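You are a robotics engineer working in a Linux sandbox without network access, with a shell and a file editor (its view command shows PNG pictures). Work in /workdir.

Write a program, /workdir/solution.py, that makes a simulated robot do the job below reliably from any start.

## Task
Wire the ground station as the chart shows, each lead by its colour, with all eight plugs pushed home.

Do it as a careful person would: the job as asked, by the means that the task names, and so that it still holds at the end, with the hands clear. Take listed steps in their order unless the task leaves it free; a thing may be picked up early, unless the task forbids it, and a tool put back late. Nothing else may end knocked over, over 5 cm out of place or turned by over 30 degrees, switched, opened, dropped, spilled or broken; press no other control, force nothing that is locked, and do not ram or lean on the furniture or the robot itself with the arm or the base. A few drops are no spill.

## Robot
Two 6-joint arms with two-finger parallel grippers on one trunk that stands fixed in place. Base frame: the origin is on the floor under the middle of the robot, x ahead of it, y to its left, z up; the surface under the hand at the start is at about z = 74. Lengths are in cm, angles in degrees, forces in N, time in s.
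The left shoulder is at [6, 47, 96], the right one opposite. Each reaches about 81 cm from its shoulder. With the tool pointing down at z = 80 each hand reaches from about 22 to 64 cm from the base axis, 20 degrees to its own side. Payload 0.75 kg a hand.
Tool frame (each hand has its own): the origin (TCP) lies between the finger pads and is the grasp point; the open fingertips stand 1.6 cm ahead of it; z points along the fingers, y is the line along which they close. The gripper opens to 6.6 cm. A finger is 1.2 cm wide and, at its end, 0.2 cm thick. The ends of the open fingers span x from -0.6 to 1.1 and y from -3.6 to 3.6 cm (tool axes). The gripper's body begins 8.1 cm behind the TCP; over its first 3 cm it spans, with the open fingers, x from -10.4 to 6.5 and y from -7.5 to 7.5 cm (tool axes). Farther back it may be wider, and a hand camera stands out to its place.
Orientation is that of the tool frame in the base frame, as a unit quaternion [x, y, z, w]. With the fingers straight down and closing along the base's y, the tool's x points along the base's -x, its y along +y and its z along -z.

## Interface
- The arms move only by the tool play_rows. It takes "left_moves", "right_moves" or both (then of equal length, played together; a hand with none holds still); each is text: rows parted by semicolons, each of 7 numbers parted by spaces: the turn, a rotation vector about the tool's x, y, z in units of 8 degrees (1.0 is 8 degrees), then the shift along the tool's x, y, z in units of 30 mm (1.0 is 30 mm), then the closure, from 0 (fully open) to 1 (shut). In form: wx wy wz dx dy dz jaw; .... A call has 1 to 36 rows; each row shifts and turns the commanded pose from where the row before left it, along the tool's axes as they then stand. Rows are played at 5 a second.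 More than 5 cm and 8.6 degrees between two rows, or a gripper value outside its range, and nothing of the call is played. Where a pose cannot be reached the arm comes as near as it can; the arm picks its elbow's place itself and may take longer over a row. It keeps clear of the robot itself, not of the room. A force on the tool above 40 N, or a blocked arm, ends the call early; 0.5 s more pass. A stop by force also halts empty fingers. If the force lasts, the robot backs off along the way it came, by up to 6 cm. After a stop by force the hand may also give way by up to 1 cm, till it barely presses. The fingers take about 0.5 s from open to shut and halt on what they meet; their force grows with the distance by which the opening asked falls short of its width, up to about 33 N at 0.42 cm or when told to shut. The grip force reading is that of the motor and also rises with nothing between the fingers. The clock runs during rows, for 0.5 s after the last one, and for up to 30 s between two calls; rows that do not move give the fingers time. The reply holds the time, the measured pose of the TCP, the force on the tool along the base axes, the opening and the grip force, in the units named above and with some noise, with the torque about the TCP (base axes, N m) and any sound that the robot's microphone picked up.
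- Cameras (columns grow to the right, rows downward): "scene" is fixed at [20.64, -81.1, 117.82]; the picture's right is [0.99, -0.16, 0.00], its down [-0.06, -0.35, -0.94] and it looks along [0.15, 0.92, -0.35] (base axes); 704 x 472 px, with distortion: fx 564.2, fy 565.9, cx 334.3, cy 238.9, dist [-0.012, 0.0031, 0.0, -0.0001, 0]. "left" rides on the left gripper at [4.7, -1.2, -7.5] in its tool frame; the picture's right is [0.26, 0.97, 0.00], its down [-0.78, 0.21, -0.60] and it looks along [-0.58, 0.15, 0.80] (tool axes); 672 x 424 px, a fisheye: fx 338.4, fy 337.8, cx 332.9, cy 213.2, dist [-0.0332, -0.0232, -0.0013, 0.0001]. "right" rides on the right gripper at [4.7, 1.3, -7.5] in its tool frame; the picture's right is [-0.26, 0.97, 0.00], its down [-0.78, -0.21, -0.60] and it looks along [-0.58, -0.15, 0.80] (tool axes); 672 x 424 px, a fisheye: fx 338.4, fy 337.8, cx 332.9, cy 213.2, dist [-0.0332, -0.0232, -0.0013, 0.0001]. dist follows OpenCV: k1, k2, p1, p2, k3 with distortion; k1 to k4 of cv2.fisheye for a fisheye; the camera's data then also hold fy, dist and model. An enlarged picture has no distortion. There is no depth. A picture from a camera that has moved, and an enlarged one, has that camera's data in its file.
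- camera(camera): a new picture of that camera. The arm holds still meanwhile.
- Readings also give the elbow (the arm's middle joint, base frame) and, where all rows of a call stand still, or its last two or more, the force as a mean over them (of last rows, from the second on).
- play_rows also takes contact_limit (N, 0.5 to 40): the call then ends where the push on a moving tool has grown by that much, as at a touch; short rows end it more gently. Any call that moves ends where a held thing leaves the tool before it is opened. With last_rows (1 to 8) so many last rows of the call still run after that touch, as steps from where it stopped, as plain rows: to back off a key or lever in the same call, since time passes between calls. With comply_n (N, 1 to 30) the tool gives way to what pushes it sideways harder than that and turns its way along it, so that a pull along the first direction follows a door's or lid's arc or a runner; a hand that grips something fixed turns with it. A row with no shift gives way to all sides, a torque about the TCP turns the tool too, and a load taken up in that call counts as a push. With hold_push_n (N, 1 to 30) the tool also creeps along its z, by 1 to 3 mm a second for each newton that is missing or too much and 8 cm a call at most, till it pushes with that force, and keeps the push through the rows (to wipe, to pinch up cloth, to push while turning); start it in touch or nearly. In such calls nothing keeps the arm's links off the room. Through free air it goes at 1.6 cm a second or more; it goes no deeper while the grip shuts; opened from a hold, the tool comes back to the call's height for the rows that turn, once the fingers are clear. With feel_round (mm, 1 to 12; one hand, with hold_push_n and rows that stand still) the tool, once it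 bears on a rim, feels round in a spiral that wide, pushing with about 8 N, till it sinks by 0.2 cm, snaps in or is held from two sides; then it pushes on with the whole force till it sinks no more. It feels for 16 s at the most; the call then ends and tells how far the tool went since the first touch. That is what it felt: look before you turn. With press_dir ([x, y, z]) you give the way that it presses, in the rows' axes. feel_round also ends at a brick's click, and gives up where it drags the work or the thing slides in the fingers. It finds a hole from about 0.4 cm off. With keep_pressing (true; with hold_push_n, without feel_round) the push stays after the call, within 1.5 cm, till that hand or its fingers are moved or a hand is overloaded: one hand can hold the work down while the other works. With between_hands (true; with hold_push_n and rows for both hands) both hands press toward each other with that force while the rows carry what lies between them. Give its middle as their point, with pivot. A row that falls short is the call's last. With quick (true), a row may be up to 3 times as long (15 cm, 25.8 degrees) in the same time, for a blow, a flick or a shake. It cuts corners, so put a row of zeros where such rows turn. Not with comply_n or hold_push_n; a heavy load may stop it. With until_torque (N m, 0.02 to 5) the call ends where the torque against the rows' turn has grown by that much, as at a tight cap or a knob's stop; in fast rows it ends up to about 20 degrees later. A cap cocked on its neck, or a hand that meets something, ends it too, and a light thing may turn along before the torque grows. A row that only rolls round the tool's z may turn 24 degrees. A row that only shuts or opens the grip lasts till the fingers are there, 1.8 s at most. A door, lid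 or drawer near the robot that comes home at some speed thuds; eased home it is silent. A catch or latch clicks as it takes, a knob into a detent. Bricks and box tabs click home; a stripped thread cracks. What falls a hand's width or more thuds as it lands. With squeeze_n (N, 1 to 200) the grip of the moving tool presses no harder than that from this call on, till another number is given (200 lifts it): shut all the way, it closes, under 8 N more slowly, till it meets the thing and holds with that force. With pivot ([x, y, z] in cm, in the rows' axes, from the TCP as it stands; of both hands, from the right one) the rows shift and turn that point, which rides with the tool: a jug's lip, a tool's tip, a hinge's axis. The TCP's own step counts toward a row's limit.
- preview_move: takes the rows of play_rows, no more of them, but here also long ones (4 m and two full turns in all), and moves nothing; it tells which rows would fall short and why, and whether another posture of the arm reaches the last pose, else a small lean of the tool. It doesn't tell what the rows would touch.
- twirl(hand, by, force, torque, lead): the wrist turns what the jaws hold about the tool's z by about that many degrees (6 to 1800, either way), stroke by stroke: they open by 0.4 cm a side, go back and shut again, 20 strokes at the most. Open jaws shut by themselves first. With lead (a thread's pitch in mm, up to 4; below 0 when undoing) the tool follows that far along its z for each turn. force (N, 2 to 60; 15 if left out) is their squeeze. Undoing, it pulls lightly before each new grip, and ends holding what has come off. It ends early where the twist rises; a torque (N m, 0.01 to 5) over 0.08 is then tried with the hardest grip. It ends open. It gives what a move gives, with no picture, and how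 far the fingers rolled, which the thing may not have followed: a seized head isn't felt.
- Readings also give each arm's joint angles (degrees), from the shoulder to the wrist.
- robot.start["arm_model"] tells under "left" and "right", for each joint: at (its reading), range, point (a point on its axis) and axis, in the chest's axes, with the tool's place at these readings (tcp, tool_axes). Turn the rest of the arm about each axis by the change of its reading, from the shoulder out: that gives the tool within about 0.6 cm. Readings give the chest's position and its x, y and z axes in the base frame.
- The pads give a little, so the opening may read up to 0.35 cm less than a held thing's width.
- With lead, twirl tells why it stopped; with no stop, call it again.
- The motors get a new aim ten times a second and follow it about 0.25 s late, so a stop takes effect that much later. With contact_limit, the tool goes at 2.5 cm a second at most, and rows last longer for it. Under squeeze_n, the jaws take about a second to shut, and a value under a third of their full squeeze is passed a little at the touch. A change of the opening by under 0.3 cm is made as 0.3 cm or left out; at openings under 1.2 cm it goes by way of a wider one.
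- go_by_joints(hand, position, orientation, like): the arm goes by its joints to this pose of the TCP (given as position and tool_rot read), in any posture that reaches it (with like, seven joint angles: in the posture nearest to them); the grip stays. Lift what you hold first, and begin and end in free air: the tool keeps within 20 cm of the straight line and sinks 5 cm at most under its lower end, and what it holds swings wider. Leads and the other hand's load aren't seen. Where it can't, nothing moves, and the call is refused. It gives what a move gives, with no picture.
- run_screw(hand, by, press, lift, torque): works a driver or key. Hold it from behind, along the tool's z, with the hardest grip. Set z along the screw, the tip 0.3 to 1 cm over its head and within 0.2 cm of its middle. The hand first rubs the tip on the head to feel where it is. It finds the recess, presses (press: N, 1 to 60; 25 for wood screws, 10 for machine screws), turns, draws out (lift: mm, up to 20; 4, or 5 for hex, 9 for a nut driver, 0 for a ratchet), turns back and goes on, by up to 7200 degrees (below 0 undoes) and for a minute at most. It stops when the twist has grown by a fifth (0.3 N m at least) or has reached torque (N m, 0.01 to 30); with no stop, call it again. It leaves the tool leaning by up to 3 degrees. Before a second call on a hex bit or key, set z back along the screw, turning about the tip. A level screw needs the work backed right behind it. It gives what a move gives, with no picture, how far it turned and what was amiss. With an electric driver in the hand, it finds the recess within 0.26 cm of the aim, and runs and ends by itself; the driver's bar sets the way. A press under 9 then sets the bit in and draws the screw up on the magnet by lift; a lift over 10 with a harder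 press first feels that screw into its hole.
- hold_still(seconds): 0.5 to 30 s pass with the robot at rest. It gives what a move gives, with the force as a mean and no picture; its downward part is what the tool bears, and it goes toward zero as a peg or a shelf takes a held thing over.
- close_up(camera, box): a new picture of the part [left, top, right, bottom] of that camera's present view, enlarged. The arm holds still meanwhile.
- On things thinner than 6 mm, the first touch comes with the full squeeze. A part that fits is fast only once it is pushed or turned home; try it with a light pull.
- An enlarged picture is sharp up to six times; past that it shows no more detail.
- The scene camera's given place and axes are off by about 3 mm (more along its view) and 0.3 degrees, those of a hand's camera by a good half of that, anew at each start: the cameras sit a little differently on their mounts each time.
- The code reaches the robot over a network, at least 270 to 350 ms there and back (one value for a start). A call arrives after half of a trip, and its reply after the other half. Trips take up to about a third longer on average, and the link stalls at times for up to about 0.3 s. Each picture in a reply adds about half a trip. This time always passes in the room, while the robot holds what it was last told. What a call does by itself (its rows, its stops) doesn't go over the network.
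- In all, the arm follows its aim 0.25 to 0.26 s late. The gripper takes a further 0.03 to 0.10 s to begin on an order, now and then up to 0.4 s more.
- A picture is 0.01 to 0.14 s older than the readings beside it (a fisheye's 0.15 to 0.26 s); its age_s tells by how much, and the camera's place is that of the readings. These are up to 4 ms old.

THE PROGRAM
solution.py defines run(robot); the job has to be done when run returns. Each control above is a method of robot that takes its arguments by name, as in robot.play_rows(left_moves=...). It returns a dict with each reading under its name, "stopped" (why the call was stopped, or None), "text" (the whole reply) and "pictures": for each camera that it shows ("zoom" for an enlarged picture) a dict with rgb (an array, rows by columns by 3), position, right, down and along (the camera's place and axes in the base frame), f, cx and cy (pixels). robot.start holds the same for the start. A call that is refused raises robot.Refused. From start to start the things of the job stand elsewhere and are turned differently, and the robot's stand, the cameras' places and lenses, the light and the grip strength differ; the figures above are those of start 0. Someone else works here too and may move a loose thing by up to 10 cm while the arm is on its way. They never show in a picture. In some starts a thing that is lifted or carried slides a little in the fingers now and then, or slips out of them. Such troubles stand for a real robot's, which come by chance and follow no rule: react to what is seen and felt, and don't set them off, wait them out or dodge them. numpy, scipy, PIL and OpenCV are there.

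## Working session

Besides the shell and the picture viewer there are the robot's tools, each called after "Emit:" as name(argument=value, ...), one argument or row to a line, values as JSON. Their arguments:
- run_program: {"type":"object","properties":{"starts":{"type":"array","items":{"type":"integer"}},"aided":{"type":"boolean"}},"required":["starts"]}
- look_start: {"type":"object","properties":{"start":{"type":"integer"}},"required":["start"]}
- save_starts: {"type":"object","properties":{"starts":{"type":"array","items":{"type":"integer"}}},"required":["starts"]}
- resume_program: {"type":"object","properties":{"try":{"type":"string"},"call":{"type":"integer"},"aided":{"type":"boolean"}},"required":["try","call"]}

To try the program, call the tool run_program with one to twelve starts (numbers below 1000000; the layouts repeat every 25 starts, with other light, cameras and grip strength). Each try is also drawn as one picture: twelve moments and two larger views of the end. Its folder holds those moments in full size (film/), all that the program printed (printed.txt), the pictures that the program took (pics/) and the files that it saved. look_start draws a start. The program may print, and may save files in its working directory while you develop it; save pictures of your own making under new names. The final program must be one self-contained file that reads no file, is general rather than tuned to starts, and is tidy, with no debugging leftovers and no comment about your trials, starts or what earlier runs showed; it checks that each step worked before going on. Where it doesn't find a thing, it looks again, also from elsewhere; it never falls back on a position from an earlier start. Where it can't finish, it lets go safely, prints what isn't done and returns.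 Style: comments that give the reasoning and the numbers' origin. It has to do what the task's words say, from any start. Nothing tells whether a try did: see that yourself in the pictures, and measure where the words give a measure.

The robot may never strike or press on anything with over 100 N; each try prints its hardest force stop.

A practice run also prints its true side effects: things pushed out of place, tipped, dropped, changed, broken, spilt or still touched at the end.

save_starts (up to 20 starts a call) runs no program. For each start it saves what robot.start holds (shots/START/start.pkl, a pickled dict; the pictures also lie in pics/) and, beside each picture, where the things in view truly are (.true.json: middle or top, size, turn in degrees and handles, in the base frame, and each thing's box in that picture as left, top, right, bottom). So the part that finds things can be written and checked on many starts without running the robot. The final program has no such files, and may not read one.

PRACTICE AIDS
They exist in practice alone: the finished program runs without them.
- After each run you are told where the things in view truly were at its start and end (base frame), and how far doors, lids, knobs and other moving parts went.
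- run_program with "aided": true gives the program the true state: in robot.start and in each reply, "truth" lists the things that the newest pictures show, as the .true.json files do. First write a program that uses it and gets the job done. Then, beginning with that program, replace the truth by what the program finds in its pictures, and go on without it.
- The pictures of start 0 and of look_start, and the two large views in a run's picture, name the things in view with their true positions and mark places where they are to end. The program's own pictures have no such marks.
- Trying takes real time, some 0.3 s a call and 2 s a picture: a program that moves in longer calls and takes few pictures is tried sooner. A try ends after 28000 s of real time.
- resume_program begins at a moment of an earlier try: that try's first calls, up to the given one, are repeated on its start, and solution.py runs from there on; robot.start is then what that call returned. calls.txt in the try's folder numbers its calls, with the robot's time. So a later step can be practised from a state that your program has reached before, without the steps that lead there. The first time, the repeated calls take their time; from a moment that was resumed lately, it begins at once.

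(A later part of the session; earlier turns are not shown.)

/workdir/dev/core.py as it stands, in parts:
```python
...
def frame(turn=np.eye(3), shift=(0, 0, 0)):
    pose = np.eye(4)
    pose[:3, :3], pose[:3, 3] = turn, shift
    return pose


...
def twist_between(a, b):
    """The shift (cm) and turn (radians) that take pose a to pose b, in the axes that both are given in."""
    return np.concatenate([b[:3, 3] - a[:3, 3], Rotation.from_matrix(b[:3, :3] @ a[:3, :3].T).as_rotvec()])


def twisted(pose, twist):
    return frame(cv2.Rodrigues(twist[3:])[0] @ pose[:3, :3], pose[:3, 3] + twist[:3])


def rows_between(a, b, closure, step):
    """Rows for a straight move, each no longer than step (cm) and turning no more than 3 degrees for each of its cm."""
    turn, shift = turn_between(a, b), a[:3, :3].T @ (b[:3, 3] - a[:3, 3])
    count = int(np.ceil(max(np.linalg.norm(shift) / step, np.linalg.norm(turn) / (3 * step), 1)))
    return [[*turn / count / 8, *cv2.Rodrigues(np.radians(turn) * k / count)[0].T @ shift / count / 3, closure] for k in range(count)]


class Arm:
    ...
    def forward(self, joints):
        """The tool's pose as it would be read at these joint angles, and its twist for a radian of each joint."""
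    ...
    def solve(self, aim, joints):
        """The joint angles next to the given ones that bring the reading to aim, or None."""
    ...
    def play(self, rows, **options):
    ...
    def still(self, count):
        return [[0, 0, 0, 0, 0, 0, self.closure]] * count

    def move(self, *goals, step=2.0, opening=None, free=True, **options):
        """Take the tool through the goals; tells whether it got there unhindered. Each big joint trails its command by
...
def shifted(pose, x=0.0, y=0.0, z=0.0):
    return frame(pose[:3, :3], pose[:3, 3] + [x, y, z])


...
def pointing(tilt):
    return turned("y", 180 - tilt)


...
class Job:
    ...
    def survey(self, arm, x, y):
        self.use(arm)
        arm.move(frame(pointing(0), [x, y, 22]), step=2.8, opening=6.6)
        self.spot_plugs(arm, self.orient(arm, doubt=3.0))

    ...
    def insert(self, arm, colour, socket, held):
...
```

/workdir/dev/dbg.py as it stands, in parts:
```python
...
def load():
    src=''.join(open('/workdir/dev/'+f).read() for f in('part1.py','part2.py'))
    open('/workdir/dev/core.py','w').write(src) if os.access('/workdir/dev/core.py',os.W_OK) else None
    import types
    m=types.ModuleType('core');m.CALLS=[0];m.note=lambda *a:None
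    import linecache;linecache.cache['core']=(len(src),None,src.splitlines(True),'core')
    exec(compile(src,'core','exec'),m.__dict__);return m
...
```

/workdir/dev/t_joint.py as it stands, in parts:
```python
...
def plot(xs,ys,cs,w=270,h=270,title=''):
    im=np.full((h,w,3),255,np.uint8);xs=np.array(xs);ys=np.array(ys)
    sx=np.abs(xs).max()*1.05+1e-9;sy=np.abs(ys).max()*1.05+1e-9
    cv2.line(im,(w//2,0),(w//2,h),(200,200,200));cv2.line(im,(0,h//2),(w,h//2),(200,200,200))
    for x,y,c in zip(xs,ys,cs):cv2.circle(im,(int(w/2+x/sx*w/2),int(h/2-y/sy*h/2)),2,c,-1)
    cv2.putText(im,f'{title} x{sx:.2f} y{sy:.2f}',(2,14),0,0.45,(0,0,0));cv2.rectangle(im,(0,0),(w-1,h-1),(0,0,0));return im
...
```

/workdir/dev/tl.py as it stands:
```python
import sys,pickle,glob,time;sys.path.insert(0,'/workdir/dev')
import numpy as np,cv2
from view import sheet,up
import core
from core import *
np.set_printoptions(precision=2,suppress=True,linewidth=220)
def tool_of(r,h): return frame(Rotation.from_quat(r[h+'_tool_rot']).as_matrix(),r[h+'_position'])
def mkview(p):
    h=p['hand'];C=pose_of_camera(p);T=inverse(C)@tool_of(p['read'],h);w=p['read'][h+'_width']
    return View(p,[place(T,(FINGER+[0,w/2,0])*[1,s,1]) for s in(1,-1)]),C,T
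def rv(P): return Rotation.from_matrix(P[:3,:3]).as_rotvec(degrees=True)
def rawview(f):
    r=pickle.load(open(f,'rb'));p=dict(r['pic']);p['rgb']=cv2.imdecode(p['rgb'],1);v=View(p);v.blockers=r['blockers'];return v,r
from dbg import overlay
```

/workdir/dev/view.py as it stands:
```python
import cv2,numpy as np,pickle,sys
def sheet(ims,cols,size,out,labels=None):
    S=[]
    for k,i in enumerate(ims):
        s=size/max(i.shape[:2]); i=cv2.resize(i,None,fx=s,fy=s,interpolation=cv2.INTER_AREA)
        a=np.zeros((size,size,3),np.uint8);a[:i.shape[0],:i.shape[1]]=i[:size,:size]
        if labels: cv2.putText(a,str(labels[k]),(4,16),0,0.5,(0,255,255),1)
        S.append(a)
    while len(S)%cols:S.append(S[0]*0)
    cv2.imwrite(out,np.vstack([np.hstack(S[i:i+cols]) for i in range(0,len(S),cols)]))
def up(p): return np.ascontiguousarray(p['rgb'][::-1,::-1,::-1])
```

Emit:
run_program(
  starts=[0],
  aided=true,
)

```text
start 0: the program ran to its end; ended at 281 s after 138 calls; force stops 4, the hardest at 40 N; side effects: none; picture: runs/010_start0/film.png
truly, at the start (base frame, cm): power lead middle [30.9, -4.9, 74.3]; power plug middle [40.1, 2.8, 74.7], turned -68.0 degrees; power plug middle [42.8, -3.8, 74.7], turned -68.0 degrees; power lead middle [34.1, 20.7, 74.3]; power plug middle [45.6, 24.3, 74.7], turned -90.0 degrees; power plug middle [45.5, 17.1, 74.7], turned -90.0 degrees; video lead middle [34.8, -17.4, 74.3]; video plug middle [45.4, -11.1, 74.7], turned -76.0 degrees; video plug middle [47.1, -18.1, 74.7], turned -76.0 degrees; video lead middle [27.2, -22.3, 74.4]; video plug middle [39.5, -22.4, 74.7], turned -107.0 degrees; video plug middle [37.4, -29.3, 74.7], turned -107.0 degrees; propeller carton middle [42.0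, 36.0, 74.9], turned -6.0 degrees; wiring chart middle [72.3, 5.7, 87.3], turned -84.0 degrees
truly, at the end (base frame, cm): power lead middle [37.8, 8.2, 76.2]; power plug middle [49.2, 11.6, 78.5], turned -90.0 degrees; power plug middle [48.7, 4.2, 78.2], turned -89.0 degrees; power lead middle [34.1, 20.7, 74.3]; power plug middle [45.6, 24.3, 74.7], turned -90.0 degrees; power plug middle [45.5, 17.1, 74.7], turned -90.0 degrees; video lead middle [34.9, -17.4, 74.3]; video plug middle [45.4, -11.1, 74.7], turned -76.0 degrees; video plug middle [47.1, -18.1, 74.7], turned -76.0 degrees; video lead middle [37.5, -20.9, 76.4]; video plug middle [48.9, -14.6, 78.4], turned -90.0 degrees; video plug middle [48.9, -27.0, 78.3], turned -88.0 degrees; wiring chart middle [72.3, 5.7, 87.3], turned -84.0 degrees; propeller carton middle [42.0, 36.0, 74.9], turned -6.0 degrees
truly, parts that move: brown pizza-style box right side turns from 90 (shut) to 0 (open) degrees: 0 at the start, 0 to 0 on the way, 0 at the end; brown pizza-style box right front ear turns from 90 (shut) to 0 (open) degrees: -0 at the start, -0 to -0 on the way, -0 at the end; brown pizza-style box wall top turns from 90 (shut) to 0 (open) degrees: -0 at the start, -0 to -0 on the way, -0 at the end; brown pizza-style box right back ear turns from 90 (shut) to 0 (open) degrees: 0 at the start, 0 to 0 on the way, 0 at the end
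```

```bash
cd /workdir && grep -v "loose\|plug {\|orient\|mouth" $(ls -d runs/* | tail -1)/log.txt | cut -c1-330
```

```text
[6] ===== white MONITOR AV IN right call 6
[11] down [-5.7 -4.4  7.5] [ 0.04  0.22 -0.06]
[12] before [ 0.07 -0.26  0.02] [0.1 0.1 0. ]
[13] width 1.29
[15] held [ 0.1   0.26 -0.01] [-1.1 -0.   0.8]
[21] tip [-1.05 -0.17 -0.07] [-0.  -0.1 -0.6]
[25] tip [-0.32  0.03 -0.07] [-0.1 -0.1  0.1]
[28] creep 0.0 [-0.07 -0.05  0.01] [-6.6 -6.   2.1]
[29] creep -0.15 [0.16 0.03 0.05] [-6.6 -5.9  2.4]
[29] before push [-6.6 -5.9  2.4]
[30] push 10 [ 1.01 -0.01 -0.11] [-19.7 -11.1   5.4] [-0.8  1.4  0.3]
[31] push 18 [ 1.16 -0.06 -0.09] [-25.7 -10.1   5.6] [-1.4  3.   1.1]
[32] TEXT stopped in row 4 (right hand): the force on the tool passed its limit at 40 N (the readings are from after the stop); the commanded pose is now the measured one
[32] push 25 [ 1.16 -0.02 -0.17] [0.9 0.9 1.9] [-1.9  3.8  1.2]
[33] tip [ 0.98  0.   -0.09]
[39] ===== white RECORDER AV OUT right call 39
[44] down [-4.2 -2.9  4.5] [0.05 0.04 0.08]
[45] before [-0.07 -0.24 -0.1 ] [1.3 2.1 0.1]
[46] width 1.29
[48] held [-0.09  0.22 -0.09] [0.9 1.2 1. ]
[54] tip [-1.04  0.12 -0.07] [ 0.1 -0.4  0.2]
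[58] tip [-0.39  0.1  -0.02] [-0.1  0.1 -0. ]
[61] creep 0.0 [ 0.11 -0.08 -0.  ] [-4.2 -2.8  3.6]
[62] creep -0.15 [ 0.05  0.03 -0.06] [-7.  -3.7  1.8]
[62] before push [-7.  -3.7  1.8]
[63] TEXT the right tool went since the first touch: [0.58, -0.01, 0.05] | stopped in row 12 (right hand): it sank and bears again, or is held from two sides; the commanded pose is now the measured one
[63] push 10 [ 1.11 -0.06 -0.1 ] [-0.3  0.9  3.3] [-0.2  1.3 -0.6]
[64] TEXT the right tool went since the first touch: [0.18, -0.14, 0.03]
[64] push 18 [ 1.35 -0.26 -0.2 ] [-13.   10.1  -2.8] [-0.3  5.6  2.5]
[65] TEXT the right tool went since the first touch: [0.09, 0.0, 0.01]
[65] push 25 [ 1.41 -0.27 -0.2 ] [-21.3   6.8  -8.3] [-0.9  5.9  2.9]
[66] tip [ 1.08 -0.   -0.15]
[72] ===== red POWER OUT B left call 72
[78] down [-4.8  6.8  2.9] [-0.1  -0.04  0.14]
[79] before [ 0.19  0.12 -0.15] [-0.7 -1.5  0.2]
[80] width 1.29
[82] held [ 0.18 -0.02 -0.21] [-1.3 -2.8 -1.2]
[88] tip [-0.8  -0.04 -0.04] [-0.4 -0.1  0.8]
[92] tip [-0.35  0.03  0.05] [-0.2 -0.   0.2]
[95] creep 0.0 [-0.1   0.12 -0.19] [-7.3  7.6  2.7]
[96] creep -0.15 [ 0.21  0.15 -0.08] [-8.4  7.   0.2]
[96] before push [-8.4  7.   0.2]
[97] push 10 [ 0.53 -0.05 -0.16] [-16.   9.   6.] [0.6 1.6 0.1]
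[98] TEXT heard: snap
[98] push 18 [ 1.17 -0.09 -0.19] [-17.9   4.7   6.2] [ 1.1  3.1 -0.8]
[99] tip [ 1.16 -0.07 -0.18]
[105] ===== red RECEIVER DC IN left call 105
[110] down [-9.7 13.   4.5] [ 0.12 -0.26  0.09]
[111] before [-0.03  0.21 -0.12] [ 0.7 -1.3 -0.1]
[112] width 1.29
[114] held [-0.   -0.05 -0.13] [-0.1 -1.5 -1. ]
[120] tip [-1.06 -0.13  0.01] [-0.3  0.1  0. ]
[124] tip [-0.26  0.06 -0.05] [-0.5 -0.2  0.4]
[127] creep 0.0 [-0.14 -0.15 -0.17] [-8.7  8.7  2.1]
[128] creep -0.15 [ 0.21  0.   -0.08] [-9.9 11.3  2.2]
[128] before push [-9.9 11.3  2.2]
[129] TEXT the left tool went since the first touch: [0.55, 0.01, 0.07] | stopped in row 12 (left hand): the force on the tool passed its limit at 40 N (the readings are from after the stop); the commanded pose is now the measured one
[129] push 10 [ 0.73 -0.1  -0.08] [ 5.  -7.3  2.8] [ 1.1  2.8 -0.6]
[130] TEXT the left tool went since the first touch: [0.05, -0.02, 0.04] | stopped in row 12 (left hand): the force on the tool passed its limit at 40 N (the readings are from after the stop); the commanded pose is now the measured one
[130] push 18 [ 0.71 -0.15 -0.13] [ 8.  -8.9  4. ] [ 2.9  5.1 -1.2]
[131] TEXT the left tool went since the first touch: [0.02, -0.02, 0.03] | stopped in row 12 (left hand): the force on the tool passed its limit at 40 N (the readings are from after the stop); the commanded pose is now the measured one
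[131] push 25 [ 0.69 -0.2  -0.15] [ 1.7 -1.1  2.3] [ 4.2  6.9 -1.2]
[132] tip [ 0.68 -0.17 -0.11]
```

```bash
cd /workdir && cat > solution.py <<'E'
import sys; sys.path.insert(0,'/workdir/dev')
import dbg,pickle,numpy as np
from scipy.spatial.transform import Rotation
def entry(m,robot):
    job=m.Job(robot);rng=np.random.default_rng(0);log=[]
    for arm,ys in ((job.arms[0],(-7,-20)),(job.arms[1],(19,))):
        job.survey(arm,-13,ys[0])
        for y in ys:
            arm.move(m.frame(m.pointing(35),[-4,y,9]),opening=0)
            for mode in('face','table'):
                P=m.frame(m.pointing(35),[-0.9,y,6.0]) if mode=='face' else m.frame(m.pointing(25),[-4.5,y+3,1.9])
                d=np.array([1.,0,0]) if mode=='face' else np.array([0,0,-1.])
                arm.move(m.shifted(P,*(-3*d)));arm.move(m.shifted(P,*(-0.5*d)),step=0.5)
                base=arm.command
                for k in range(30):
                    depth=min(1.3,0.15*k)
                    t=np.concatenate([d*depth,[0,0,0]])
                    if k>8:t+=np.concatenate([rng.normal(size=3)*0.2,np.radians(rng.normal(size=3)*1.5)])
                    c=m.twisted(base,t)
                    ok=arm.play(m.rows_between(arm.command,c,1,0.4)+arm.still(3))
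                    if not ok:break
                    arm.command=c;r=arm.reply;R=arm.base[:3,:3]
                    log.append((arm.side,y,mode,m.twist_between(arm.read,c),arm.forward(arm.joints)[1],R@r[arm.side+'_mean force'],R@r[arm.side+'_moment'],arm.joints))
                arm.move(m.shifted(P,*(-3*d)),m.frame(m.pointing(30),[-5,y,9]))
    pickle.dump(log,open('log.pkl','wb'))
def run(robot): dbg.run(robot,entry)
E
```

```text
(no output)
```

Emit:
run_program(
  starts=[0],
  aided=true,
)

```text
start 0: the program ran to its end; ended at 280 s after 142 calls; force stops 3, the hardest at 40 N; side effects: none; picture: runs/011_start0/film.png
truly, at the start (base frame, cm): power lead middle [30.9, -4.9, 74.3]; power plug middle [40.1, 2.8, 74.7], turned -68.0 degrees; power plug middle [42.8, -3.8, 74.7], turned -68.0 degrees; power lead middle [34.1, 20.7, 74.3]; power plug middle [45.6, 24.3, 74.7], turned -90.0 degrees; power plug middle [45.5, 17.1, 74.7], turned -90.0 degrees; video lead middle [34.8, -17.4, 74.3]; video plug middle [45.4, -11.1, 74.7], turned -76.0 degrees; video plug middle [47.1, -18.1, 74.7], turned -76.0 degrees; video lead middle [27.2, -22.3, 74.4]; video plug middle [39.5, -22.4, 74.7], turned -107.0 degrees; video plug middle [37.4, -29.3, 74.7], turned -107.0 degrees; propeller carton middle [42.0, 36.0, 74.9], turned -6.0 degrees; wiring chart middle [72.3, 5.7, 87.3], turned -84.0 degrees
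truly, at the end (base frame, cm): power lead middle [30.9, -4.9, 74.3]; power plug middle [40.1, 2.8, 74.7], turned -68.0 degrees; power plug middle [42.8, -3.8, 74.7], turned -68.0 degrees; power lead middle [34.1, 20.8, 74.3]; power plug middle [45.6, 24.3, 74.7], turned -90.0 degrees; power plug middle [45.6, 17.3, 74.7], turned -90.0 degrees; video lead middle [34.8, -17.4, 74.3]; video plug middle [45.4, -11.1, 74.7], turned -76.0 degrees; video plug middle [47.1, -18.1, 74.7], turned -76.0 degrees; video lead middle [27.2, -22.3, 74.4]; video plug middle [39.5, -22.4, 74.7], turned -107.0 degrees; video plug middle [37.4, -29.3, 74.7], turned -107.0 degrees; propeller carton middle [42.0, 36.0, 74.9], turned -6.0 degrees; wiring chart middle [72.3, 5.7, 87.3], turned -84.0 degrees; brown pizza-style box right side middle [41.8, 46.4, 74.1], turned to 0.0 degrees (shut 90.0, open 0.0); brown pizza-style box right back ear middle [50.9, 46.5, 74.1], turned to 0.0 degrees (shut 90.0, open 0.0)
truly, parts that move: brown pizza-style box right front ear turns from 90 (shut) to 0 (open) degrees: -0 at the start, -0 to -0 on the way, -0 at the end; brown pizza-style box right side turns from 90 (shut) to 0 (open) degrees: 0 at the start, 0 to 0 on the way, 0 at the end; brown pizza-style box wall top turns from 90 (shut) to 0 (open) degrees: -0 at the start, -0 to -0 on the way, -0 at the end; brown pizza-style box right back ear turns from 90 (shut) to 0 (open) degrees: 0 at the start, 0 to 0 on the way, 0 at the end
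```

```bash
cd /workdir && cat > dev/t_k.py <<'E'
from tl import *
from t_joint import plot
log=pickle.load(open(sorted(glob.glob('runs/*/log.pkl'))[-1],'rb'))
G={}
for side,y,mode,tw,J,F,M,q in log:
    lag=np.degrees(np.linalg.solve(J,tw));tau=-J.T@np.concatenate([F/100,M])
    G.setdefault((side,y,mode),[]).append([*lag,*tau,*F,*M])
cols=[(255,0,0),(0,0,255),(0,160,0),(200,0,200),(0,150,200),(0,0,0)];X=[];C=[]
for (k,v),c in zip(G.items(),cols):
    v=np.array(v);print(k,len(v),'F',v[8,12:],'slopes Nm/rad',np.array([np.degrees(1/np.polyfit(v[:,6+j],v[:,j],1)[0]) for j in range(6)]).round());X.append(v);C+=[c]*len(v)
X=np.vstack(X)
cv2.imwrite('pics/a.png',np.vstack([np.hstack([plot(X[:,j],X[:,6+j],C,400,330,f'J{j+1} lag/tau') for j in r]) for r in((0,1,2),(3,4,5))]))
E
python dev/t_k.py
```

```text
No module named 'matplotlib'Traceback (most recent call last):
  File "/workdir/dev/t_k.py", line 10, in <module>
    v=np.array(v);print(k,len(v),'F',v[8,12:],'slopes Nm/rad',np.array([np.degrees(1/np.polyfit(v[:,6+j],v[:,j],1)[0]) for j in range(6)]).round());X.append(v);C+=[c]*len(v)
                                     ~^^^^^^^
IndexError: index 8 is out of bounds for axis 0 with size 7
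```

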